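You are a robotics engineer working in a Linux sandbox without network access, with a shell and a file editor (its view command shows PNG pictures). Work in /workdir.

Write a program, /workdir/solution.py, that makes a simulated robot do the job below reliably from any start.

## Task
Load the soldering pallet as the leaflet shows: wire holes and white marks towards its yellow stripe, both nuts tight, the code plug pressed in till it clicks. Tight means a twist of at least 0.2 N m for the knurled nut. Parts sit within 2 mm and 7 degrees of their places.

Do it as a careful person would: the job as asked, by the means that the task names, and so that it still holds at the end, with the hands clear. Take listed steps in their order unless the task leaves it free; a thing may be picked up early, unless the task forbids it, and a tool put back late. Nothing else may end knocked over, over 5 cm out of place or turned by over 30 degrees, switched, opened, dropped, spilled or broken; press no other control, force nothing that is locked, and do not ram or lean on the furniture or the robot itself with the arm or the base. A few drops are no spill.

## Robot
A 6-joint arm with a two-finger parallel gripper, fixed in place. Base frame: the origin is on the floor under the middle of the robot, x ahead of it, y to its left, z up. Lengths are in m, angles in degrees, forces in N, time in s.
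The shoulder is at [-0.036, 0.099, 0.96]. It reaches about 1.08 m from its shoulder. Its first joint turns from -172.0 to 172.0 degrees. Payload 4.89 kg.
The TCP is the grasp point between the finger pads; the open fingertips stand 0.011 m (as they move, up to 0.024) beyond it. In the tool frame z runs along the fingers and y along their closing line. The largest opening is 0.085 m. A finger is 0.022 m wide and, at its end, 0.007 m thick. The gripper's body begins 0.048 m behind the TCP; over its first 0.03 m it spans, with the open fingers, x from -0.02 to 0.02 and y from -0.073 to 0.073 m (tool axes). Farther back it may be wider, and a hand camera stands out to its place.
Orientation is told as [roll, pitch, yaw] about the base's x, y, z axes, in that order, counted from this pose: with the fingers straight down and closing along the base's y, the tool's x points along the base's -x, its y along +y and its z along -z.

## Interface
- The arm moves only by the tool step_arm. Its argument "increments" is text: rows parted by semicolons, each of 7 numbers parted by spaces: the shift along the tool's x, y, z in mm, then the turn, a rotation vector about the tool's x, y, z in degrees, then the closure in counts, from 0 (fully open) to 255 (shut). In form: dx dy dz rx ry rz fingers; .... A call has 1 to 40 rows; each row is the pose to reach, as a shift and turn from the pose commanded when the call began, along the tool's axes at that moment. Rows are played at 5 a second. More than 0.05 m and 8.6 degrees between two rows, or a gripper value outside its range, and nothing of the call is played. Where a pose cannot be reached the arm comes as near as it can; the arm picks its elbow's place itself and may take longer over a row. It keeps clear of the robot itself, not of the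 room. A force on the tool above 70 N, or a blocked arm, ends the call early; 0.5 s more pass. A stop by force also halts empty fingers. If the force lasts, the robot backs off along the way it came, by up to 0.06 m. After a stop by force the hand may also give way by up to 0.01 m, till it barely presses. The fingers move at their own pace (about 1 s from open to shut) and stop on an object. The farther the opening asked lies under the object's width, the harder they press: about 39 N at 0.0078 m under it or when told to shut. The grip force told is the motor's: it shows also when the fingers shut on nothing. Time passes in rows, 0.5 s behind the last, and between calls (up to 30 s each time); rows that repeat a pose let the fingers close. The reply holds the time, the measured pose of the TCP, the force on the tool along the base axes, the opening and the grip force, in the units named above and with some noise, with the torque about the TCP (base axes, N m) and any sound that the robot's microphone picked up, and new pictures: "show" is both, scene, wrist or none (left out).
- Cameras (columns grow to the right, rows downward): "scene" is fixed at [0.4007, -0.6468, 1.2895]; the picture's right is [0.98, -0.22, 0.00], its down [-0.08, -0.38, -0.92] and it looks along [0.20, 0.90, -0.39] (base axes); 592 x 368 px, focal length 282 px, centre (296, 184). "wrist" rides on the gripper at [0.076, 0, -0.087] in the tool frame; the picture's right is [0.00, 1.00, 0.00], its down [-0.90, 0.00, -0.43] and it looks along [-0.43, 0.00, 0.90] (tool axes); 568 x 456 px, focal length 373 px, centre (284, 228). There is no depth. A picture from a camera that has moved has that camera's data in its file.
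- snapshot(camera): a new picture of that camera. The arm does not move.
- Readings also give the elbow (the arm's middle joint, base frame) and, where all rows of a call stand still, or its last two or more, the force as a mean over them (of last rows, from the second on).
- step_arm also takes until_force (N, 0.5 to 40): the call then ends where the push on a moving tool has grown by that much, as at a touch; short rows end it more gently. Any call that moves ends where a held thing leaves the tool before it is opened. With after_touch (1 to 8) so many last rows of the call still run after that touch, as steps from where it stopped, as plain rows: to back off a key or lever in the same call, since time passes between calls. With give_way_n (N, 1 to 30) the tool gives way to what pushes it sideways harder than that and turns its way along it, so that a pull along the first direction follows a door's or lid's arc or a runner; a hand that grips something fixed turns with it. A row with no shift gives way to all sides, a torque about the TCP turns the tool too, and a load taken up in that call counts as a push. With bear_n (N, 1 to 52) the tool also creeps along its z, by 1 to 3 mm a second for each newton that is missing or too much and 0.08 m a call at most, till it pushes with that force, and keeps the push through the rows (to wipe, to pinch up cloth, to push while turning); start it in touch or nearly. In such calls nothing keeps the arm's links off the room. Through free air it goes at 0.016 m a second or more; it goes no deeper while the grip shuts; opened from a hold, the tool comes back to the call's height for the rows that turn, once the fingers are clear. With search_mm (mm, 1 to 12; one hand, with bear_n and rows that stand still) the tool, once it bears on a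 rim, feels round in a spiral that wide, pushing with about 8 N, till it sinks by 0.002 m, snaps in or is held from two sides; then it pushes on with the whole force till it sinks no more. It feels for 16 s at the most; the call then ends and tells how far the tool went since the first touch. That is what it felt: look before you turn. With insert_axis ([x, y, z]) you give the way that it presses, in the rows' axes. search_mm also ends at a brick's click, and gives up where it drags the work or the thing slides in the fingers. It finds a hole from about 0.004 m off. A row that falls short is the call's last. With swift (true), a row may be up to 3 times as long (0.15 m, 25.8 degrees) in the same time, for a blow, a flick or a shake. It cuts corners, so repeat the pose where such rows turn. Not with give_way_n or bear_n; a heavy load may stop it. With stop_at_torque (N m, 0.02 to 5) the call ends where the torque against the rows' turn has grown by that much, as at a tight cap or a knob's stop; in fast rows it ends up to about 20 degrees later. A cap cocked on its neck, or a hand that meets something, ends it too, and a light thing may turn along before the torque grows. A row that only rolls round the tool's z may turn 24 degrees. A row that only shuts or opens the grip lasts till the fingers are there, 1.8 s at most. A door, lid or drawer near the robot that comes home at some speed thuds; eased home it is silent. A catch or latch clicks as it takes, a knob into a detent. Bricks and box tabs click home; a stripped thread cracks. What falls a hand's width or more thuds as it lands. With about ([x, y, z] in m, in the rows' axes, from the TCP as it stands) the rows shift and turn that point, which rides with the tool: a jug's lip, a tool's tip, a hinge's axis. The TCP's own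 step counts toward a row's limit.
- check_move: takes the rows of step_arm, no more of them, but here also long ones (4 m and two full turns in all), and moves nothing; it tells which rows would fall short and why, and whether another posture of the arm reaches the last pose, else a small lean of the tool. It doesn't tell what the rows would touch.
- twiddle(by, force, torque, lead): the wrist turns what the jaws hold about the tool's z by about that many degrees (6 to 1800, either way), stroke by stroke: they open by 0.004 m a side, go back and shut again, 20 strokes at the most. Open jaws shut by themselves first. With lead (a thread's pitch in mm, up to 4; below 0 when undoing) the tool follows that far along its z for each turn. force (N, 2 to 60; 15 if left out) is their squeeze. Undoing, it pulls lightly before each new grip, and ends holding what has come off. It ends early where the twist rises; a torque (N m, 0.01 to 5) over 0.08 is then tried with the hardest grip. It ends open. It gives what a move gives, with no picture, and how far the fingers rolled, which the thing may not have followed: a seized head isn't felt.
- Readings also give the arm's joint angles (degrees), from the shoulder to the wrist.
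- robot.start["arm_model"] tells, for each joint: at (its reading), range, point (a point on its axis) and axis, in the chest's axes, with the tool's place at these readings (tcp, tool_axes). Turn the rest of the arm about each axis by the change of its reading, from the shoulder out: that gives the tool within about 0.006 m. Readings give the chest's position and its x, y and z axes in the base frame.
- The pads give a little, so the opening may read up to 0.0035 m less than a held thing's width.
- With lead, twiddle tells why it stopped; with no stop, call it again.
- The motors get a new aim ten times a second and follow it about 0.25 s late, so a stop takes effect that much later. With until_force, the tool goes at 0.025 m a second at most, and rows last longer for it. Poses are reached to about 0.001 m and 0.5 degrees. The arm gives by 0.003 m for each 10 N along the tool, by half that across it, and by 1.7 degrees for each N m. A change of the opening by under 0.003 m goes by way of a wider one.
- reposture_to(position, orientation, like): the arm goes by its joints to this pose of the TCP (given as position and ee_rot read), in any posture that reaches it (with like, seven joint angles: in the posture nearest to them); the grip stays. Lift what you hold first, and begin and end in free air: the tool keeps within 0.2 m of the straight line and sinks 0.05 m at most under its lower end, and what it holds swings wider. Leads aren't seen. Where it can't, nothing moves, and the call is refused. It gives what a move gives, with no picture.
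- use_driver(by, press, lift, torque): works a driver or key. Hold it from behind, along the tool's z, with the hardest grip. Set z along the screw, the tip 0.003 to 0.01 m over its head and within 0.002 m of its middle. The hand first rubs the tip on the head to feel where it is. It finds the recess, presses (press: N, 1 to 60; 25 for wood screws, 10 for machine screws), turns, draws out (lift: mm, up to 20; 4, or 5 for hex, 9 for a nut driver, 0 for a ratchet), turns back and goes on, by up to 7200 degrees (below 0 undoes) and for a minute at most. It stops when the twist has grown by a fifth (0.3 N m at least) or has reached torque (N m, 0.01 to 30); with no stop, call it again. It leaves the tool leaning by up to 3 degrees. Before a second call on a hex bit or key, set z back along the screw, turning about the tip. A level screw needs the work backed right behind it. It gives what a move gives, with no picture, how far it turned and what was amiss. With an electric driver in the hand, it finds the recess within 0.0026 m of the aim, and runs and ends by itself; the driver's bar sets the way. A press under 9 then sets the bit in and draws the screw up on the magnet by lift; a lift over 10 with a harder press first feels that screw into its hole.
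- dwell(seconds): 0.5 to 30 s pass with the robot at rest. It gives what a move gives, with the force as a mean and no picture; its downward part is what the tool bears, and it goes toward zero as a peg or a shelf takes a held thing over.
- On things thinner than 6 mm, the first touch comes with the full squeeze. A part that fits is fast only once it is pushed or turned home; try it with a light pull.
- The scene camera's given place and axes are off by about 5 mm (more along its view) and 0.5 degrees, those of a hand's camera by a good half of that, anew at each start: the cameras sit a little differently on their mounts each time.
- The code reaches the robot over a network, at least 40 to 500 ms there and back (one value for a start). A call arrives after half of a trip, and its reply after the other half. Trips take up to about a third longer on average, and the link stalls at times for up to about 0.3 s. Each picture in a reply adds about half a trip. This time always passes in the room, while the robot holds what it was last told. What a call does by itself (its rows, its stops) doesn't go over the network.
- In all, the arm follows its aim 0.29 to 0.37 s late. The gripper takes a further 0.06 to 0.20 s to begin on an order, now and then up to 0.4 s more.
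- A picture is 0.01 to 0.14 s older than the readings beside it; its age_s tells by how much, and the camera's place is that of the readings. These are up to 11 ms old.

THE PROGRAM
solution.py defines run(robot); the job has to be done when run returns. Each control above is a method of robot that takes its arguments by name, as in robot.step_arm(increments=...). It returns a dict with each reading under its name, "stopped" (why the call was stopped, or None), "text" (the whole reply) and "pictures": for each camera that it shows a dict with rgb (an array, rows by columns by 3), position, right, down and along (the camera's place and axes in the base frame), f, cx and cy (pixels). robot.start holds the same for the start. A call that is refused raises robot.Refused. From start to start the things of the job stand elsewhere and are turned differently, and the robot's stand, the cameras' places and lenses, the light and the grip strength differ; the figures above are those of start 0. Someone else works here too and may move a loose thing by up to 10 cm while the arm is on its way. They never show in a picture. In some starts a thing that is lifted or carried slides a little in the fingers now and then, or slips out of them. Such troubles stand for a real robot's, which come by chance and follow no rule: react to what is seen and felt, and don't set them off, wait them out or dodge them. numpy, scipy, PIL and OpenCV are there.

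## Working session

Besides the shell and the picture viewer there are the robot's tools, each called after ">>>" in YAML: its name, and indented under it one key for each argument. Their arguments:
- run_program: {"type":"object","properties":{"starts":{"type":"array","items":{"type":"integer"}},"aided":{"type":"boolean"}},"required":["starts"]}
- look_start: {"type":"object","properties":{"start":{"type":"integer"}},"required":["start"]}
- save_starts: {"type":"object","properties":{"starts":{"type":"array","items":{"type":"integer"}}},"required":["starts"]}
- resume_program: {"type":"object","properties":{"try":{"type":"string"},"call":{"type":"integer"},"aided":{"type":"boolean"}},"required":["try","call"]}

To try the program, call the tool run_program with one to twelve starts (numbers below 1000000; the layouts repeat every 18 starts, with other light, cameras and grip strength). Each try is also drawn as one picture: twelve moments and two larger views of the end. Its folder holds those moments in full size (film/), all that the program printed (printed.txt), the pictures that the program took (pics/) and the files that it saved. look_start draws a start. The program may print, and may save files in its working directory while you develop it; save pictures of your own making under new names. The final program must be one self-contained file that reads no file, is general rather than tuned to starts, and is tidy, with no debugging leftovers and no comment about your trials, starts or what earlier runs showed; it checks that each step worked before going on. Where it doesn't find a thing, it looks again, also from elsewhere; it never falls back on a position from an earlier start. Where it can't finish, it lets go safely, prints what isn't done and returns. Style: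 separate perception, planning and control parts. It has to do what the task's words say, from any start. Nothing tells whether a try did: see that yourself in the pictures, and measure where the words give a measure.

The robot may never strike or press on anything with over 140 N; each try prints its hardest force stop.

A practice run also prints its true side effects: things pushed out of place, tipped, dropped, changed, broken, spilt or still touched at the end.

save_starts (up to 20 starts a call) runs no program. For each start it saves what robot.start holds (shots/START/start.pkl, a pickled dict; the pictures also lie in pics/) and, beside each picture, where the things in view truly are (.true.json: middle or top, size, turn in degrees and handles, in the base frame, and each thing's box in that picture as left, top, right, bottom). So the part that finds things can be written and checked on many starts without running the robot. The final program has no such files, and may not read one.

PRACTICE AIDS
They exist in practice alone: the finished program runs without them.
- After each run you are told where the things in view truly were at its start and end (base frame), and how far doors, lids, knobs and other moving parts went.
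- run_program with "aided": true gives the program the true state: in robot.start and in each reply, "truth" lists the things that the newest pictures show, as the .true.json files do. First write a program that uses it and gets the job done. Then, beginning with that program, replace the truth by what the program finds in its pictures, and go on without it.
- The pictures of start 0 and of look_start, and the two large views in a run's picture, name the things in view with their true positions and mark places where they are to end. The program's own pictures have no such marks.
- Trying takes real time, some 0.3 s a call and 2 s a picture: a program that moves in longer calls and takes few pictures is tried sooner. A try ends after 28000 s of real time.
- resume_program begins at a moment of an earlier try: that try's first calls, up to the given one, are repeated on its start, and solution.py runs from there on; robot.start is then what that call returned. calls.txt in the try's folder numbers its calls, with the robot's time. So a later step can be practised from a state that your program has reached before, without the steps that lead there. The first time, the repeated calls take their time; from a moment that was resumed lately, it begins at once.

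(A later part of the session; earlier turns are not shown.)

View /workdir/runs/011_start4/film.png

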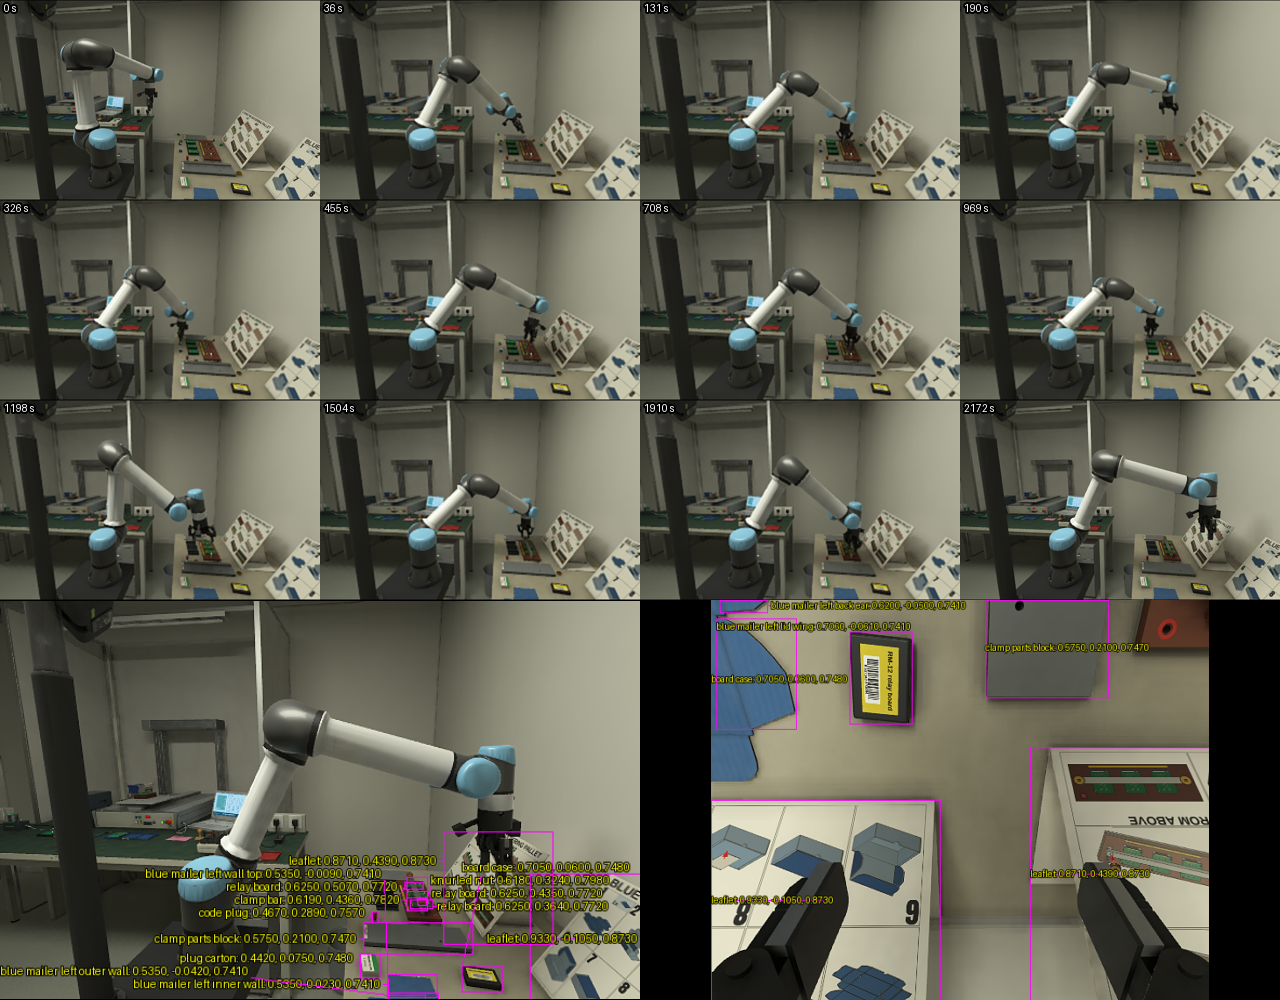

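```bash
cd /workdir && wc -l dev/src/*.py && cat dev/src/00_head.py dev/src/10_shapes.py dev/src/12_things.py
```

```text
   99 dev/src/00_head.py
  212 dev/src/10_shapes.py
   99 dev/src/12_things.py
   51 dev/src/15_hand.py
  174 dev/src/20_view.py
  243 dev/src/25_fit.py
  169 dev/src/30_survey.py
  102 dev/src/35_scene.py
  194 dev/src/40_kin.py
  266 dev/src/50_grip.py
   81 dev/src/60_arm.py
  225 dev/src/70_skills.py
  191 dev/src/80_job.py
 2106 total
"""Loads the soldering pallet: terminals, relays, boards, clamp bar, nuts and code plug.

The file has five parts: geometry and the shapes of the things, perception, planning,
control, and the job that ties them together. Lengths are in metres unless a name or a
comment says millimetres, angles are in degrees, and a pose is a 4 x 4 matrix.
"""
from dataclasses import dataclass, field
from functools import cached_property, lru_cache
from itertools import islice, product

import cv2
import numpy as np
from scipy import ndimage
from scipy.linalg import block_diag
from scipy.spatial.transform import Rotation

# ======================================================================================
# Geometry
# ======================================================================================

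MM = 0.001
X, Y, Z = np.eye(3)


def unit(v):
    v = np.asarray(v, float)
    return v / np.maximum(np.linalg.norm(v, axis=-1, keepdims=True), 1e-12)


def pose(rotation=np.eye(3), position=(0.0, 0.0, 0.0)):
    """One pose, or a stack of them."""
    rotation, position = np.asarray(rotation, float), np.asarray(position, float)
    result = np.zeros(np.broadcast_shapes(rotation.shape[:-2], position.shape[:-1]) + (4, 4))
    result[..., :3, :3], result[..., :3, 3], result[..., 3, 3] = rotation, position, 1.0
    return result


def inverse(T):
    back = np.swapaxes(T[..., :3, :3], -1, -2)
    return pose(back, -(back @ T[..., :3, 3:])[..., 0])


def apply(T, points):
    """Points (n, 3) under one pose or a stack of poses; a single point under one pose."""
    points = np.asarray(points, float)
    if points.ndim == 1:
        return T[..., :3, :3] @ points + T[..., :3, 3]
    return points @ np.swapaxes(T[..., :3, :3], -1, -2) + T[..., None, :3, 3]


def turn(axis, degrees):
    """Rotation matrix about an axis; a stack of them for several angles."""
    return Rotation.from_rotvec(np.radians(degrees)[..., None] * unit(axis)).as_matrix()


def turn_onto(a, b):
    """The smallest rotation that takes direction a to direction b."""
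    axis = np.cross(a, b)
    if np.linalg.norm(axis) < 1e-9:
        axis = np.cross(a, X if abs(unit(a)[0]) < 0.9 else Y)
    return turn(axis, angle(a, b))


def shifted(T, by):
    return pose(T[..., :3, :3], T[..., :3, 3] + by)


def angle(a, b):
    return np.degrees(np.arccos(np.clip(np.sum(unit(a) * unit(b), axis=-1), -1, 1)))


def turn_between(A, B):
    trace = np.sum(A[..., :3, :3] * B[..., :3, :3], axis=(-1, -2))
    return np.degrees(np.arccos(np.clip((trace - 1) / 2, -1, 1)))


def distance(A, B):
    return np.linalg.norm(A[..., :3, 3] - B[..., :3, 3], axis=-1)


def blend(A, B, share):
    """The poses that lie so far along the straight way from A to B."""
    share = np.asarray(share, float)[..., None]
    spin = Rotation.from_matrix(B[:3, :3] @ A[:3, :3].T).as_rotvec()
    return pose(Rotation.from_rotvec(share * spin).as_matrix() @ A[:3, :3],
                A[:3, 3] + share * (B[:3, 3] - A[:3, 3]))


def nudged(T, change):
    """T shifted by change[:3] and turned about its own origin by change[3:] (radians)."""
    return pose(Rotation.from_rotvec(change[..., 3:]).as_matrix() @ T[..., :3, :3],
                T[..., :3, 3] + change[..., :3])


def level(heading, position):
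    """A pose that stands upright with its x axis along the heading."""
    return pose(turn(Z, np.degrees(np.arctan2(heading[1], heading[0]))), position)


# ---- Solids --------------------------------------------------------------------------

@dataclass
class Prism:
    """A convex solid: an outline (counter-clockwise) drawn out along the z of its frame."""
    outline: np.ndarray
    low: float
    high: float
    paint: str
    frame: np.ndarray

    @property
    def flat(self):
        """Whether this is only a painted patch."""
        return self.high - self.low < 0.2 * MM

    def ring(self, z):
        return apply(self.frame, np.c_[self.outline, np.full(len(self.outline), z)])

    def faces(self):
        """Corners and outward normal of the top, the bottom and the sides."""
        top, bottom, up = self.ring(self.high), self.ring(self.low), self.frame[:3, 2]
        faces = [(top, up), (bottom[::-1], -up)]
        for i in range(len(top)):
            faces.append((np.array([bottom[i - 1], bottom[i], top[i], top[i - 1]]),
                          unit(np.cross(top[i] - top[i - 1], up))))
        return faces

    @cached_property
    def planes(self):
        normals = np.array([normal for _, normal in self.faces()])
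        return normals, np.array([corners[0] @ normal for corners, normal in self.faces()])

    @cached_property
    def corners(self):
        return np.vstack([self.ring(self.low), self.ring(self.high)])

    @cached_property
    def sphere(self):
        centre = self.corners.mean(axis=0)
        return centre, np.linalg.norm(self.corners - centre, axis=1).max()

    def depth(self, points):
        """How far points lie inside the solid; below zero outside."""
        normals, offsets = self.planes
        return (offsets - points @ normals.T).min(axis=-1)

    def blocks(self, points, eye):
        """Whether the solid stands between each point and the eye."""
        normals, offsets = self.planes
        room, rate = offsets - 0.15 * MM - points @ normals.T, (eye - points) @ normals.T
        share = room / np.where(np.abs(rate) < 1e-12, 1e-12, rate)
        enter = np.where(rate < 0, share, 0.0).max(axis=-1)
        return enter < np.where(rate > 0, share, 1.0).min(axis=-1)


def block(xs, ys, zs, paint, frame=pose()):
    """A box, from its extents in millimetres."""
    outline = np.array([(xs[0], ys[0]), (xs[1], ys[0]), (xs[1], ys[1]), (xs[0], ys[1])])
    return Prism(outline * MM, zs[0] * MM, zs[1] * MM, paint, frame)


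def disc(x, y, diameter, zs, paint, frame=pose()):
    """A cylinder, from its measures in millimetres."""
    around = np.linspace(0, 2 * np.pi, 24 if diameter > 10 else 12, endpoint=False)
    outline = np.c_[np.cos(around), np.sin(around)] * diameter / 2 + (x, y)
    return Prism(outline * MM, zs[0] * MM, zs[1] * MM, paint, frame)


def coat(z, layer=1):
    """The extent of a patch of paint on a face at that height."""
    return z - 0.02, z + 0.05 * layer


FRONT = pose(turn(X, 90.0))     # for patches on a -y face: x, then z, then -y
UNDER = pose(turn(X, 180.0))    # for patches on an underside: x, then -y, then -z


@dataclass
class Spots:
    """Small pieces of a surface."""
    points: np.ndarray
    normals: np.ndarray
    areas: np.ndarray
    paints: np.ndarray


@dataclass
class Edges:
    """Points on edges, with the normals of the two faces that meet there."""
    points: np.ndarray
    tangents: np.ndarray
    normals: np.ndarray
    paints: np.ndarray


class Shape:
    """What a kind of thing looks like, and the ways that it can lie."""

    def __init__(self, name, prisms, spacing, rests=(Z,), round_=False, two_way=False):
        self.name, self.prisms, self.spacing = name, prisms, spacing * MM
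        self.rests, self.round = np.array(rests, float), round_
        self.twins = pose(turn(Z, np.arange(0.0, 360, 15 if round_ else 180 if two_way else 360)))
        self.solids = [prism for prism in prisms if not prism.flat]
        self.bulk = self.solids[0]
        self.corners = np.vstack([solid.corners for solid in self.solids])
        self.low, self.high = self.corners.min(axis=0), self.corners.max(axis=0)
        self.middle = (self.low + self.high) / 2
        self.radius = np.linalg.norm(self.corners - self.middle, axis=1).max()

    def _bare(self, points, owner):
        bare = np.ones(len(points), bool)
        for prism in self.prisms:
            if prism is not owner:
                bare &= prism.depth(points) < 0
        return bare

    @cached_property
    def spots(self):
        found = []
        for prism in self.prisms:
            for corners, normal in prism.faces()[:1 if prism.flat else None]:
                points, area = face_grid(corners, normal, self.spacing)
                for point in points[self._bare(points + 0.01 * MM * normal, prism)]:
                    found.append((point, normal, area, prism.paint))
        return Spots(*map(np.array, zip(*found)))

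    @cached_property
    def edges(self):
        found = []
        for prism in self.prisms:
            top, bottom, faces = prism.ring(prism.high), prism.ring(prism.low), prism.faces()
            up, sides = faces[0][1], [normal for _, normal in faces[2:]]
            lines = []
            for i, side in enumerate(sides):
                lines.append((top[i - 1], top[i], up, up if prism.flat else side))
                if not prism.flat:
                    lines.append((bottom[i], bottom[i - 1], -up, side))
                    lines.append((top[i - 1], bottom[i - 1], side, sides[i - 1]))
            for a, b, first, second in lines:
                count = max(1, round(np.linalg.norm(b - a) / self.spacing))
                points = a + (b - a) * ((np.arange(count) + 0.5) / count)[:, None]
                outside = points + 0.01 * MM * (first + second)
                for point in points[self._bare(outside, prism)]:
                    found.append((point, unit(b - a), (first, second), prism.paint))
        return Edges(*map(np.array, zip(*found)))

    def turn_between(self, A, B):
        """How differently two poses are turned, as far as that shows."""
        if self.round:
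            return angle(A[:3, 2], B[:3, 2])
        return min(turn_between(A @ twin, B) for twin in self.twins)

    def hides(self, points, eye):
        """Whether points in the shape's frame are hidden from the eye by the shape."""
        hidden = np.zeros(len(points), bool)
        rays = unit(points - eye)
        for solid in self.solids:
            centre, radius = solid.sphere
            near = (rays @ (centre - eye)) ** 2 > (centre - eye) @ (centre - eye) - radius ** 2
            if near.any():
                hidden[near] |= solid.blocks(points[near], eye)
        return hidden


@dataclass(eq=False)
class Thing:
    """A shape at a place."""
    shape: Shape
    pose: np.ndarray
    merit: float = 0.0

    @property
    def centre(self):
        return apply(self.pose, self.shape.middle)

    @property
    def corners(self):
        return apply(self.pose, self.shape.corners)

    def hides(self, points, eye):
        back = inverse(self.pose)
        return self.shape.hides(apply(back, points), apply(back, eye))

    def lies_on(self, other):
        """Whether this thing is in the way of lifting the other."""
        spots = other.shape.spots
        hidden = self.hides(apply(other.pose, spots.points), other.centre + 5 * Z)
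        upward = np.maximum(spots.normals @ other.pose[2, :3], 0) * spots.areas
        return self is not other and upward @ hidden > 25 * MM ** 2

    def depth(self, points):
        """How far points lie inside the thing; below zero outside."""
        local = apply(inverse(self.pose), points)
        return np.max([solid.depth(local) for solid in self.shape.solids], axis=0)


def face_grid(corners, normal, spacing):
    """Evenly spread points on a convex face, and the area that each stands for."""
    along = unit(corners[1] - corners[0])
    axes = np.array([along, np.cross(normal, along)])
    flat = (corners - corners[0]) @ axes.T
    steps = []
    for low, high in zip(flat.min(axis=0), flat.max(axis=0)):
        count = max(1 if len(corners) == 4 else 2, round((high - low) / spacing))
        steps.append(low + (high - low) * (np.arange(count) + 0.5) / count)
    grid = np.array(list(product(*steps)))
    outline = (flat / MM).astype(np.float32)
    grid = grid[[cv2.pointPolygonTest(outline, tuple(point / MM), False) >= 0 for point in grid]]
    return corners[0] + grid @ axes, cv2.contourArea(outline) * MM ** 2 / len(grid)


# ---- The things, in millimetres; each part is drawn the way it goes into the pallet -------

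TABLE = 0.74    # height of the table top, in metres
STATIONS = (-72, 0, 72)
STUDS = ((-124, -5), (124, -5))
SOCKET = (122, 38)
BOX_RESTS = (Z, X, -X, Y, -Y, -Z)

PALLET = Shape("pallet", [
    block((-142, 142), (-52, 52), (8, 20), "brown"),
    block((-142, 142), (-52, 52), (0, 8), "grey"),
    block((-95.1, 95.1), (-48.6, -41.4), coat(20), "gold"),
    disc(*SOCKET, 16, coat(20), "red"), disc(*SOCKET, 8.4, coat(20, 2), "hole"),
    *[block((x - 7.2, x + 7.2), (0.5, 3.5), coat(20), "white") for x in STATIONS],
    *[disc(x + dx, y, 6.3, (20, 31), "metal")
      for x, dx, y in product(STATIONS, (-18.5, 18.5), (-27.5, 27.5))],
    *[disc(x + side * 18.5, side * 27.5, 3, (31, 40), "pin")
      for x, side in product(STATIONS, (-1, 1))],
    *[disc(*stud, 12, (20, 32.8), "metal") for stud in STUDS],
    *[disc(*stud, 5.6, (32.8, 52), "metal") for stud in STUDS]], spacing=5)

TERMINAL = Shape("screw terminal", [
    block((-11.35, 11.35), (-6, 6), (0, 16.6), "green"),
    *[block((x - 2.5, x + 2.5), (6.5, 13.5), coat(6), "bore", FRONT) for x in (-7.6, 0, 7.6)],
    *[disc(x, 0, 5.5, coat(0), "bore", UNDER) for x in (-7.6, 0, 7.6)],
    *[block((x - 0.5, x + 0.5), (-0.5, 0.5), (16.6, 22), "pin") for x in (-7.6, 0, 7.6)]],
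    spacing=2, rests=BOX_RESTS)

RELAY = Shape("relay", [
    block((-7.6, 7.6), (-9.4, 9.4), (0, 16.4), "blue"),
    block((-7.8, 7.8), (-9.7, -3.45), (8.5, 16.7), "white"),
    block((-6.85, 6.85), (-3.5, 8.6), coat(16.4), "black"),
    *[block((x - 0.5, x + 0.5), (y - 0.5, y + 0.5), (16.4, 22), "pin")
      for x, y in ((-6, 7.1), (6, 7.1), (-6, -5.1), (6, -5.1), (0, -7.1))]],
    spacing=2, rests=BOX_RESTS)

BOARD_HOLES = ((-18.5, -27.5, 6.5, 3.3), (18.5, 27.5, 6.5, 3.3), *[
    (x, y, 5, 2.2) for x, y in ((-7.6, -21), (0, -21), (7.6, -21), (-6, 21.95), (6, 21.95),
                                (-6, 9.75), (6, 9.75), (0, 7.75))])
BOARD = Shape("board", [
    block((-23.1, 23.1), (-32.1, 32.1), (0, 1.6), "green"),
    block((-11.15, 17.2), (-31, -28.05), coat(1.6), "gold"),
    *[disc(x, y, ring, coat(1.6), "gold") for x, y, ring, _ in BOARD_HOLES],
    *[disc(x, y, hole, coat(1.6, 2), "hole") for x, y, _, hole in BOARD_HOLES],
    *[disc(x, -y, hole, coat(0), "hole", UNDER) for x, y, _, hole in BOARD_HOLES]],
    spacing=3, rests=(Z, -Z))

BAR = Shape("clamp bar", [
    block((-136, 136), (-9, 9), (2, 12), "metal"),
    *[block((x - 17, x + 17), (-8, 8), (0, 2), "red") for x in STATIONS],
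    *[disc(x, 0, 7, coat(12), "hole") for x in (-124, 124)],
    *[disc(x, 0, 7, coat(-2), "hole", UNDER) for x in (-124, 124)]],
    spacing=4, rests=(Z, Y, -Y, -Z), two_way=True)

NUT = Shape("knurled nut", [
    disc(0, 0, 26, (4.8, 12.7), "gold"), disc(0, 0, 13.7, (0, 4.8), "gold"),
    disc(0, 0, 6.7, coat(12.7), "hole"), disc(0, 0, 7.4, coat(0), "hole", UNDER)],
    spacing=2, rests=(Z, X, -Z), round_=True)

PLUG = Shape("code plug", [disc(0, 0, 14.7, (11.5, 33.3), "red"), disc(0, 0, 5.8, (0, 11.5), "shank")],
             spacing=2, rests=(Z, X, -Z), round_=True)

LEAFLET = Shape("leaflet", [
    block((-210, 210), (0, 4), (0, 328), "sheet", pose(turn(X, -36.0))),
    block((-250, 250), (-45, -1), coat(0), "table"),
    *[block(xs, (0, 70), coat(0), "table") for xs in ((-250, -211), (211, 250))]], spacing=10)

FURNISHINGS = (
    Shape("clamp parts block", [block((-50, 50), (-145, 145), (0, 15), "grey")], 8, two_way=True),
    Shape("flat parts block", [block((-50, 50), (-95, 95), (0, 8), "grey")], 8, two_way=True),
    Shape("board rest", [block((-110, 110), (-38, 38), (0, 4), "rest"),
                         *[block((x + dx - 3, x + dx + 3), (-38, 38), (4, 13), "rest")
                           for x, dx in product((-80, 0, 80), (-12, 12))]], 6, two_way=True),
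    Shape("plug carton", [block((-32, 32), (-20, 20), (0, 16), "white"),
                          block((-32, 32), (8.3, 20), coat(16), "green")], 4),
    Shape("board case", [block((-37.5, 37), (-26, 26), (0, 17), "black"),
                         block((-30.5, 30.5), (-17.5, 17.5), coat(17), "gold"),
                         block((-21, 22), (-15, 0), coat(17, 2), "white")], 4))


@dataclass(frozen=True)
class Place:
    """Where a part goes in the pallet, and how far above that it first meets something."""
    shape: Shape
    position: tuple
    entry: float

    def on(self, pallet):
        return pallet.pose @ pose(position=np.array(self.position) * MM)


PLACES = (*[Place(TERMINAL, (x, -21, 14), 6 * MM) for x in STATIONS],
          *[Place(RELAY, (x, 15, 14), 6 * MM) for x in STATIONS],
          *[Place(BOARD, (x, 0, 31), 9 * MM) for x in STATIONS],
          Place(BAR, (0, -5, 32.6), 17.4 * MM),
          *[Place(NUT, (*stud, 44.6), 7.4 * MM) for stud in STUDS],
          Place(PLUG, (*SOCKET, 8.5), 11.5 * MM))
```

```bash
cd /workdir && cat dev/src/60_arm.py dev/src/70_skills.py
```

```text
# ======================================================================================
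# Control
# ======================================================================================

class Setback(Exception):
    """A step didn't work out; looking again and trying again may help."""


class Arm:
    """Turns poses into rows, and keeps track of the commanded and the measured pose."""

    def __init__(self, robot):
        self.robot = robot
        self._read(robot.start)
        self.aim = self.pose.copy()
        self.opening = self.gap

    def _read(self, reply):
        self.reply = reply
        rotation = Rotation.from_euler("xyz", reply["ee_rot"], degrees=True).as_matrix()
        self.pose = pose(rotation @ np.diag([-1.0, 1.0, -1.0]), reply["position"])
        self.gap = reply["finger_gap"]
        self.force = np.array(reply.get("mean force", reply["wrist_force"]))
        return reply

    def _rows(self, poses):
        counts = int(np.clip(round(255 * (1 - self.opening / FULL_GAP)), 0, 255))
        steps = inverse(self.aim) @ np.asarray(poses)
        numbers = np.c_[steps[:, :3, 3] / MM,
                        Rotation.from_matrix(steps[:, :3, :3]).as_rotvec(degrees=True)]
        return "; ".join(" ".join(f"{v:.3f}" for v in row) + f" {counts}" for row in numbers)

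    def play(self, poses, **options):
        """Runs through the poses. False if the robot stopped or fell short."""
        poses = np.asarray(poses)
        for first in range(0, len(poses), 40):
            rows = poses[first:first + 40]
            reply = self._read(self.robot.step_arm(increments=self._rows(rows), **options))
            if (reply["stopped"] or "bear_n" in options or distance(self.pose, rows[-1]) > 0.005
                    or turn_between(self.pose, rows[-1]) > 2):
                self.aim = self.pose.copy()
                return False
            self.aim = rows[-1].copy()
        return True

    def slide(self, goal, step=0.02, **options):
        """Moves in a straight line, in rows of the given length."""
        count = max(1, int(np.ceil(max(distance(self.aim, goal) / step, turn_between(self.aim, goal) / 6))))
        return self.play(blend(self.aim, goal, np.arange(1, count + 1) / count), **options)

    def feel(self, goal, step=3 * MM, force=4.0):
        """Moves slowly in a straight line. True if something was met on the way."""
        return not self.slide(goal, step, until_force=force)

    def settle(self, goal, within=0.25 * MM):
        """Takes out what is left between the measured pose and the goal, in free air."""
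        for _ in range(3):
            if distance(self.pose, goal) < within and turn_between(self.pose, goal) < 0.12:
                break
            self.aim = self.pose.copy()
            if not self.slide(goal, 0.01):
                break
        self.aim = self.pose.copy()

    def bear(self, direction, force, **options):
        """Pushes along a direction of the base frame with that force."""
        self.play([self.aim] * 4, bear_n=force, insert_axis=list(direction @ self.aim[:3, :3]), **options)

    def twiddle(self, **options):
        self._read(self.robot.twiddle(**options))
        self.aim, self.opening = self.pose.copy(), self.gap

    def set_opening(self, opening):
        self.opening = float(np.clip(opening, 0, FULL_GAP))
        self.play([self.aim])

    def picture(self):
        self.play([self.aim], show="wrist")
        return self.reply["pictures"]["wrist"]


CRUISE = TABLE + 0.045      # the hand stays above this on its way, in case a thing has been moved
SQUEEZE = 8 * MM            # how far under a part's width the fingers are told to close


class Worker:
    """The robot's skills: going, looking, picking up, setting down and fitting."""

    def __init__(self, robot, scene):
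        self.arm, self.scene, self.camera = Arm(robot), scene, Camera()
        self.mover = Mover(Kinematics(robot.start))
        self.fixed = [Obstacle(pose(position=robot.start["pictures"]["scene"]["position"]), np.full(3, 0.05))]
        self.planner = Planner(self.mover, self.fixed)
        self.held = self.plan = None

    # ---- Going and looking

    def obstacles(self):
        floor = floor_at(CRUISE if self.scene.leaflets else TABLE + 0.3)
        return obstacles_of(self.scene.things) + self.fixed + [floor]

    def route(self, goal):
        load = apply(self.held.pose, self.held.shape.edges.points[::4]) if self.held else None
        return self.mover.route(self.arm.aim, goal, max(self.arm.gap, self.arm.opening), self.obstacles(), load)

    def travel(self, goal):
        for _ in range(3):
            rows = self.route(goal)
            if rows is None:
                break
            if self.arm.play(rows):
                return
            if self.arm.reply["stopped"]:
                self.check_grip()
                raise Setback("the arm was stopped on its way")
        raise Setback("there is no free way for the arm")

    def view(self):
        return View(self.arm.picture(), self.arm.pose, self.arm.gap, self.camera)

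    def look(self, target, directions, reach, above=8.0, costs=0.0):
        """A view of the target along one of the directions, the cheapest that can be had; or None."""
        self.arm.opening = FULL_GAP
        tools = np.array([self.mover.viewpoints(target, way, reach, above) for way in directions])
        costs = (np.reshape(costs, (-1, 1)) + 0.3 * self.mover.effort(self.arm.aim, tools)
                 + angle(tools[..., :3, 2], -Z)).ravel()
        tools, obstacles = tools.reshape(-1, 4, 4), self.obstacles()
        free = ranked(costs, lambda some: np.where(self.mover.room(tools[some], FULL_GAP, obstacles) > 4 * MM, 0, np.inf))
        for _, i in islice(free, 12):
            if self.route(tools[i]) is not None:
                self.travel(tools[i])
                return self.view()
        return None

    def look_around(self, thing, count, views=(), reach=None, slant=33):
        """The given views of a thing and so many more, from directions far apart."""
        reach = reach or (0.27 if thing.shape.radius > 0.1 else 0.185)
        angles = list(product(np.arange(0.0, 360, 20), (slant, slant - 18.0, slant + 12.0)))
        directions = np.array([turn(Z, around) @ turn(Y, -float(tilt)) @ -Z for around, tilt in angles])
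        points, screens = apply(thing.pose, thing.shape.bulk.corners), near(self.scene.without(thing), thing.centre, reach)
        hidden = [np.mean(np.any([other.hides(points, thing.centre - reach * way) for other in screens], axis=0))
                  for way in directions]
        views = list(views)
        for _ in range(count):
            apart = np.min([np.full(len(directions), 55.0)]
                           + [angle(directions, thing.centre - view.eye) for view in views], axis=0)
            costs = 150 * np.array(hidden) - 3 * apart + 2 * np.abs(np.array(angles)[:, 1] - slant)
            view = self.look(thing.centre, directions, reach, costs=costs)
            views += [view] if view else []
        if not views:
            raise Setback(f"the {thing.shape.name} can't be looked at")
        return views

    def rise(self):
        """Takes the hand up, clear of the things."""
        self.arm.slide(shifted(self.arm.aim, RISES[-1] * way_out(self.arm.aim)), 0.012)

    # ---- Holding

    def gripping(self, width):
        return -4 * MM < self.arm.gap - width < 1.5 * MM

    def check_grip(self):
        if self.held and not self.gripping(self.plan.width):
            raise Setback(f"the {self.held.shape.name} has slipped out of the fingers")

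    def check_hold(self):
        """Looks how the part sits in the fingers. Gives the view."""
        view = self.view()
        self.check_grip()
        fit = find_in_hand(self.held, view)
        if fit.edges > 0.5:
            self.held.pose = fit.pose
        return view

    def tool_for(self, part_pose, rise=0.0):
        return shifted(part_pose, rise * Z) @ inverse(self.held.pose)

    def pick_up(self, part, plan):
        arm, tool = self.arm, plan.start @ plan.grip
        out = way_out(tool)
        arm.opening = plan.width + 2 * plan.play
        self.travel(shifted(tool, RISES[-1] * out))
        if not recheck(part, [self.view()], self.scene.screens(part)):
            raise Setback(f"the {part.shape.name} is no longer where it was")
        arm.settle(shifted(tool, RISES[-1] * out), within=MM)
        if arm.feel(shifted(tool, 2 * MM * out)) and distance(arm.pose, tool) > 3 * MM:
            raise Setback(f"the fingers met something on the way to the {part.shape.name}")
        arm.settle(tool, within=0.35 * MM)
        in_hand = inverse(arm.pose) @ plan.start
        arm.set_opening(plan.width - SQUEEZE)
        if not self.gripping(plan.width):
            arm.set_opening(plan.width + 2 * plan.play)
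            raise Setback(f"the fingers didn't close on the {part.shape.name} as they should")
        planned = inverse(plan.grip)
        self.held, self.plan = Thing(part.shape, shifted(planned, (in_hand - planned)[:3, 3] * [1, 0, 1])), plan
        self.scene.loose.remove(part)
        if arm.feel(shifted(arm.aim, 0.02 * out), force=15):
            self.check_grip()
            self.let_go(plan.play)
            raise Setback(f"the {part.shape.name} didn't come free")
        arm.slide(shifted(tool, RISES[-1] * out), 0.012)
        self.check_grip()

    def let_go(self, play):
        """Opens the fingers, and notes the part as lying there."""
        part = Thing(self.held.shape, self.arm.pose @ self.held.pose)
        self.arm.set_opening(self.plan.width + 2 * play)
        self.held = None
        self.scene.loose.append(part)
        return part

    def set_down(self, end, play):
        """Lowers the held part onto a surface and lets go. Gives the part."""
        self.travel(self.tool_for(end, RISES[-1]))
        self.check_hold()
        arm = self.arm
        touched = arm.feel(self.tool_for(end, 8 * MM)) or arm.feel(self.tool_for(end, -4 * MM), 1.2 * MM, 2.5)
        self.check_grip()
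        if not touched:
            raise Setback("there was nothing to set the part down on")
        arm.slide(shifted(arm.aim, 0.4 * MM * Z))
        part = self.let_go(play)
        if drag_out(arm.aim).any():
            arm.feel(shifted(arm.aim, drag_out(arm.aim) + MM * Z), force=8)
        self.rise()
        return part

    # ---- Fitting

    def follow_pallet(self, views):
        """Corrects the pallet's pose, which small pushes may have changed."""
        scene = self.scene
        screens = scene.screens(scene.pallet)
        screens += [Thing(self.held.shape, self.arm.pose @ self.held.pose)] if self.held else []
        fit = refine(PALLET, scene.pallet.pose, views, (MM, MM, 1e-6, 1e-3, 1e-3, 0.3), screens)
        if fit.edges < 0.35:
            raise Setback("the pallet is no longer where it was")
        scene.move_pallet(fit.pose)

    def bring_to(self, place):
        """Carries the held part to just over its place. Gives its pose when seated."""
        arm, scene = self.arm, self.scene
        twin = inverse(place.on(scene.pallet)) @ self.plan.end
        high = max(place.entry + 0.02, CRUISE + 0.02 - self.plan.end[2, 3])
        self.travel(self.tool_for(self.plan.end, high))
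        self.follow_pallet([self.check_hold()])
        if arm.feel(self.tool_for(place.on(scene.pallet) @ twin, place.entry + 5 * MM), 4 * MM):
            self.check_grip()
            raise Setback(f"something is in the way of the {place.shape.name}")
        self.check_hold()
        seat = place.on(scene.pallet) @ twin
        arm.settle(self.tool_for(seat, place.entry + 2 * MM))
        return seat

    def height_over(self, seat):
        """How far the held part is above that pose, allowing for the arm's give."""
        return (self.arm.pose @ self.held.pose)[2, 3] - seat[2, 3]

    def ease_off(self):
        """Backs off till the hand barely presses."""
        self.arm.slide(shifted(self.arm.aim, max(self.arm.force[2] - 1, 0) * 0.3 * MM * Z))

    def lower_into(self, seat, enough):
        """Lowers the held part, feeling for the opening, till it is at most `enough` over its seat."""
        arm = self.arm
        arm.feel(shifted(arm.aim, -(self.height_over(seat) + 3 * MM) * Z), 1.2 * MM)
        for _ in range(3):
            self.check_grip()
            if self.height_over(seat) < enough:
                return
            arm.bear(-Z, 10, search_mm=4)
            self.ease_off()
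        if self.height_over(seat) > enough:
            raise Setback(f"the {self.held.shape.name} doesn't go in")

    def fit(self, place):
        """Puts the held part into its place, makes it fast if need be, and lets go. Gives the part."""
        seat = self.bring_to(place)
        if place.shape is NUT:
            part = self.screw_on(seat)
        else:
            if place.shape is PLUG:
                self.press_in(seat)
            else:
                self.lower_into(seat, 1.2 * MM)
            part = self.let_go(self.plan.end_play)
        self.rise()
        return part

    def screw_on(self, seat):
        arm = self.arm
        arm.feel(shifted(arm.aim, -(self.height_over(seat) + 3 * MM) * Z), 1.2 * MM)
        for _ in range(5):
            arm.twiddle(by=1800, force=15, torque=0.3, lead=1.0)
            if arm.reply["stopped"]:
                break
        return self.let_go(7 * MM)

    def press_in(self, seat):
        arm = self.arm
        arm.feel(shifted(arm.aim, -(self.height_over(seat) + 3 * MM) * Z), 1.2 * MM)
        arm.bear(-Z, 25, search_mm=3)
        self.ease_off()
```

```bash
cd /workdir && cat dev/src/80_job.py dev/src/35_scene.py
```

```text
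# ======================================================================================
# The job
# ======================================================================================

class Job:
    """Goes through the leaflet's steps, and starts a step anew when it goes wrong."""

    def __init__(self, robot):
        self.scene = Scene()
        self.worker = Worker(robot, self.scene)
        self.surveys = 0

    # ---- Looking the table over

    def find_pallet(self):
        worker, scene = self.worker, self.scene
        for x, y in ((0.6, 0.33), (0.6, 0.5), (0.6, 0.1), (0.5, 0.3), (0.6, -0.15), (0.7, 0.35)):
            view = worker.look(np.array([x, y, TABLE]), [unit([0.35, 0, -1])], 0.52)
            if not view:
                continue
            if not scene.pallet:
                worker.camera.balance(worker.arm.reply["pictures"]["wrist"]["rgb"])
                view = View(worker.arm.reply["pictures"]["wrist"], view.tool, view.gap, worker.camera)
            fit = find_standing(PALLET, Chart([view], (x - 0.35, y - 0.5), (x + 0.45, y + 0.55)))
            if fit and fit.edges + fit.area > 0.9:
                scene.pallet = scene.pallet or Thing(PALLET, fit.pose)
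                scene.move_pallet(fit.pose)
                return view
        raise Setback("the pallet wasn't found")

    def measure_pallet(self, views):
        """Fits the pallet to views from all sides; that also shows how the camera is mounted."""
        worker, scene = self.worker, self.scene
        for around, tilt, reach in ((0, 5, 0.26), (90, 35, 0.24), (0, 45, 0.24), (-90, 35, 0.24), (180, 15, 0.24)):
            way = turn(Z, float(around)) @ turn(Y, -float(tilt)) @ -Z
            views = views + [worker.look(scene.pallet.pose[:3, 3] + 0.02 * Z, [way], reach)]
        views = [view for view in views if view]
        seed = climb(PALLET, scene.pallet.pose[None], views, 3 * MM, 5, freedom=(1, 1, 0, 0, 0, 1))[0][0]
        scene.move_pallet(refine(PALLET, seed, views, STANDING, scene.screens(scene.pallet),
                                 reaches=(12, 8, 5, 3, 2), calibrate=True).pose)

    def sweep(self, offsets, middle):
        """Views of the table around a point; each sweep looks from other directions."""
        aside, views = (0.0, 0.4, -0.4)[self.surveys % 3], []
        self.surveys += 1
        for offset in offsets:
            target = np.r_[middle[:2] + offset, TABLE]
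            ahead = 0.1 if target[0] < self.scene.pallet.pose[0, 3] else 0.33
            ways = unit([[ahead, aside, -1], [ahead + 0.25, aside / 2, -1]])
            views.append(self.worker.look(target, ways, 0.36, above=10, costs=[0, 60]))
        return [view for view in views if view]

    def sweep_table(self):
        rows = (0.22, 0.04, -0.14, -0.32) if self.surveys == 0 else (0.27, 0.11, -0.05, -0.21, -0.37)
        offsets = [(-0.13, y) for y in rows] + [(0.05, y) for y in rows[::-1]]
        return self.sweep(offsets, self.scene.pallet.pose[:3, 3])

    def sweep_around(self, point):
        return self.sweep([(-0.05, 0.07), (-0.05, -0.07), (0.05, -0.07), (0.05, 0.07)], point)

    def begin(self):
        scene, overview = self.scene, self.find_pallet()
        middle = scene.pallet.pose[:3, 3]

        def place_leaflets(views, offsets):
            scene.leaflets = [Thing(LEAFLET, find_leaflet(views, middle + offset * Y).pose) for offset in offsets]

        place_leaflets([overview], [0])
        views = self.sweep_table()
        self.measure_pallet(views + [overview])
        place_leaflets(views + [overview], [0, -0.5])
        scene.take_stock(views)
        if any(scene.missing(shape) for shape in SIGNS):
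            scene.take_stock(views + self.sweep_table(), anywhere=True)

    def examine(self, part):
        """Measures a part from close by."""
        worker, scene = self.worker, self.scene
        views = worker.look_around(part, 3)
        fit, lead = identify(part, views, scene.screens(part))
        for _ in range(3):
            if not fit or lead > 0.1:
                break
            part.pose = fit.pose
            views = worker.look_around(part, 1, views, slant=45)
            fit, lead = identify(part, views, scene.screens(part))
        if not fit:
            scene.loose.remove(part)
            raise Setback(f"the {part.shape.name} is not where it was thought to be")
        part.pose, part.merit = fit.pose, fit.merit

    # ---- Loading

    def next_part(self, shape):
        """A loose part of that kind, by preference one that nothing lies on."""
        scene = self.scene
        for _ in range(3):
            if scene.parts(shape):
                return min(scene.parts(shape), key=lambda part: 10 * len(self.lying_on(part)) - part.merit)
            scene.take_stock(self.sweep_table(), anywhere=True)
        raise Setback(f"no {shape.name} was found")

    def lying_on(self, part):
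        return [other for other in near(self.scene.loose, part.centre, part.shape.radius)
                if other.shape in SIGNS and other.centre[2] > part.centre[2] and other.lies_on(part)]

    def plan_aside(self, part):
        others = self.scene.without(part)
        return self.worker.planner.aside(part, others, free_surfaces(self.scene.chart, others))

    def move_aside(self, part, plan):
        if not plan:
            raise Setback(f"the fingers can't get at the {part.shape.name}")
        self.worker.pick_up(part, plan)
        return self.worker.set_down(plan.end, plan.end_play)

    def load(self, place):
        """Brings a part into its place, setting it down between if it lies awkwardly."""
        worker, scene = self.worker, self.scene
        part = self.next_part(place.shape)
        for moves in range(5):
            self.focus = part.centre
            self.examine(part)
            if self.lying_on(part):
                upper = self.lying_on(part)[0]
                self.focus = upper.centre
                self.examine(upper)
                self.move_aside(upper, self.plan_aside(upper))
                continue
            plan = worker.planner.direct(part, place.on(scene.pallet), scene.without(part))
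            if not plan or plan.cost > 3.0 + moves:
                plan = self.plan_aside(part) or plan
            if plan and plan.final:
                worker.pick_up(part, plan)
                self.confirm(place, worker.fit(place))
                return
            part = self.move_aside(part, plan)
        raise Setback(f"the {place.shape.name} can't be brought to lie well")

    def confirm(self, place, part):
        """Looks whether the part sits in its place."""
        worker, scene = self.worker, self.scene
        self.focus = part.centre
        views = worker.look_around(part, 3)
        worker.follow_pallet(views)
        goal = place.on(scene.pallet)
        fit = refine(part.shape, goal, views, screens=scene.screens(part))
        if fit.edges < 0.45 or distance(fit.pose, goal) > 1.6 * MM or part.shape.turn_between(fit.pose, goal) > 6:
            raise Setback(f"the {part.shape.name} doesn't sit right")
        part.pose = goal
        scene.loose.remove(part)
        scene.loaded[place] = part

    def free_hand(self):
        """Sets down what the hand holds, and takes the hand up."""
        worker, scene = self.worker, self.scene
        if worker.held and not worker.gripping(worker.plan.width):
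            self.focus, worker.held = worker.arm.pose[:3, 3], None
        worker.rise()
        if worker.held:
            part = Thing(worker.held.shape, worker.arm.pose @ worker.held.pose)
            grip = inverse(worker.held.pose)
            up = min(part.shape.rests, key=lambda up: angle(up, -grip[:3, 2]))
            end = worker.planner.berth(part, grip, worker.plan.width, up, scene.things,
                                       free_surfaces(scene.chart, scene.things))
            self.focus = worker.set_down(*end).centre

    def recover(self):
        self.free_hand()
        views = self.sweep_around(self.focus)
        self.scene.take_stock(views, anywhere=True)

    def run(self):
        self.begin()
        for place in PLACES:
            for _ in range(6):
                try:
                    self.load(place)
                    break
                except Setback as setback:
                    print(f"Setback: {setback}.")
                    self.recover()
            else:
                print("Not done")
                return
        self.worker.rise()
        print("The pallet is loaded.")


def run(robot):
    Job(robot).run()
# ---- Checking on things --------------------------------------------------------------

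HELD = (0.004, 0.0003, 0.004, 1, 10, 1)
LYING = (0.02, 0.02, 0.02, 1e-3, 1e-3, 30)


def recheck(thing, views, screens):
    """The fit of a thing that should still be where it was; None if the views deny it."""
    spread = FREE if thing.shape in SIGNS and len(views) > 1 else STANDING
    fit = refine(thing.shape, thing.pose, views, spread, screens)
    if fit.in_view < 0.2:
        return Fit(thing.pose, 0, 0, fit.shown, fit.in_view)
    return fit if fit.edges + fit.area > 0.6 and distance(fit.pose, thing.pose) < 6 * MM else None


def laid_flat(shape, fit, views, screens):
    """The fit, turned onto the nearest face if it looks just as well so."""
    ups = shape.rests @ fit.pose[:3, :3].T
    if shape.round:
        ups[1] = unit(Z - fit.pose[2, 2] * fit.pose[:3, 2] + 1e-9 * X)
    up = ups[np.argmin(angle(ups, Z))]
    if angle(up, Z) > 8:
        return fit
    centring = pose(position=shape.middle)
    flat = pose(turn_onto(up, Z) @ fit.pose[:3, :3], apply(fit.pose, shape.middle)) @ inverse(centring)
    flat = refine(shape, flat, views, LYING, screens)
    return flat if flat.edges + flat.area > fit.edges + fit.area - 0.05 else fit


def identify(thing, views, screens):
    """The fit of a part in close views, or None; and by how much it beats other ways to lie."""
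    shape = thing.shape
    fits = search(shape, thing.centre, views, screens, thing.pose[:3, 0] if shape in (BOARD, BAR) else None)
    lead = fits[0].merit - max([fit.merit for fit in fits[1:]
                                if shape.turn_between(fit.pose, fits[0].pose) > 25], default=0)
    if fits[0].edges < 0.55 or fits[0].merit < 1.05:
        return None, lead
    return laid_flat(shape, fits[0], views, screens), lead


def find_in_hand(held, view):
    """The fit, in the tool frame, of a part that may have slid between the pads."""
    shape, pivot = held.shape, pose(position=fingertip(view.gap) * Z)
    slides = np.array(list(product(np.arange(-8, 8.1, 1) * MM, np.arange(-3, 12.1, 1.5) * MM,
                                   np.arange(-30, 31, 6.0))))
    seeds = pivot @ pose(turn(Y, slides[:, 2]), np.c_[slides[:, 0], 0 * slides[:, 0], slides[:, 1]])
    seeds = view.tool @ seeds @ inverse(pivot) @ held.pose
    seeds = [view.tool @ held.pose, *seeds[np.argsort(-agreement(shape, seeds, [view]))[:24:4]]]
    fits = [refine(shape, T, [view], HELD, axes=view.tool[:3, :3]) for T in seeds]
    for fit in fits:
        fit.pose = inverse(view.tool) @ fit.pose
        moved = np.linalg.norm(apply(fit.pose, shape.corners) - held.corners, axis=1).mean()
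        fit.merit = fit.edges + fit.area - 0.12 * ramp(moved, 0, 3 * MM)
    return max(fits, key=lambda fit: fit.merit)


class Scene:
    """What is known about the things on the table."""

    def __init__(self):
        self.pallet = self.chart = None
        self.leaflets, self.loose, self.decoys, self.loaded = [], [], [], {}

    @property
    def things(self):
        return [self.pallet] * bool(self.pallet) + self.leaflets + self.loose + list(self.loaded.values())

    def without(self, thing):
        return [other for other in self.things if other is not thing]

    def screens(self, thing):
        return near(self.without(thing), thing.centre, thing.shape.radius + 0.04)

    def parts(self, shape):
        return [thing for thing in self.loose if thing.shape is shape]

    def missing(self, shape):
        return (sum(place.shape is shape and place not in self.loaded for place in PLACES)
                - len(self.parts(shape)))

    def move_pallet(self, T):
        for thing in self.loaded.values():
            thing.pose = T @ inverse(self.pallet.pose) @ thing.pose
        self.pallet.pose = T

    def take_stock(self, views, anywhere=False):
        """Drops the things that the views no longer show, and adds those that they do."""
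        middle = self.pallet.pose[:2, 3]
        chart = Chart(views, middle + [-0.34, -0.58], middle + [0.22, 0.42])
        self.chart = self.chart or chart
        for thing in list(self.loose):
            showing = best_views(views, thing.centre, 4 if thing.shape.radius < 0.05 else 9)
            if len(showing) > 1 and not recheck(thing, showing, self.screens(thing)):
                self.loose.remove(thing)
        for shape in FURNISHINGS:
            fit = None if self.parts(shape) else find_standing(shape, chart, self.things)
            self.loose += [Thing(shape, fit.pose)] if fit else []
        for shape in SIGNS:
            if self.missing(shape) > 0:
                self.loose += find_parts(shape, chart, self.missing(shape), self.things + self.decoys, anywhere)
```

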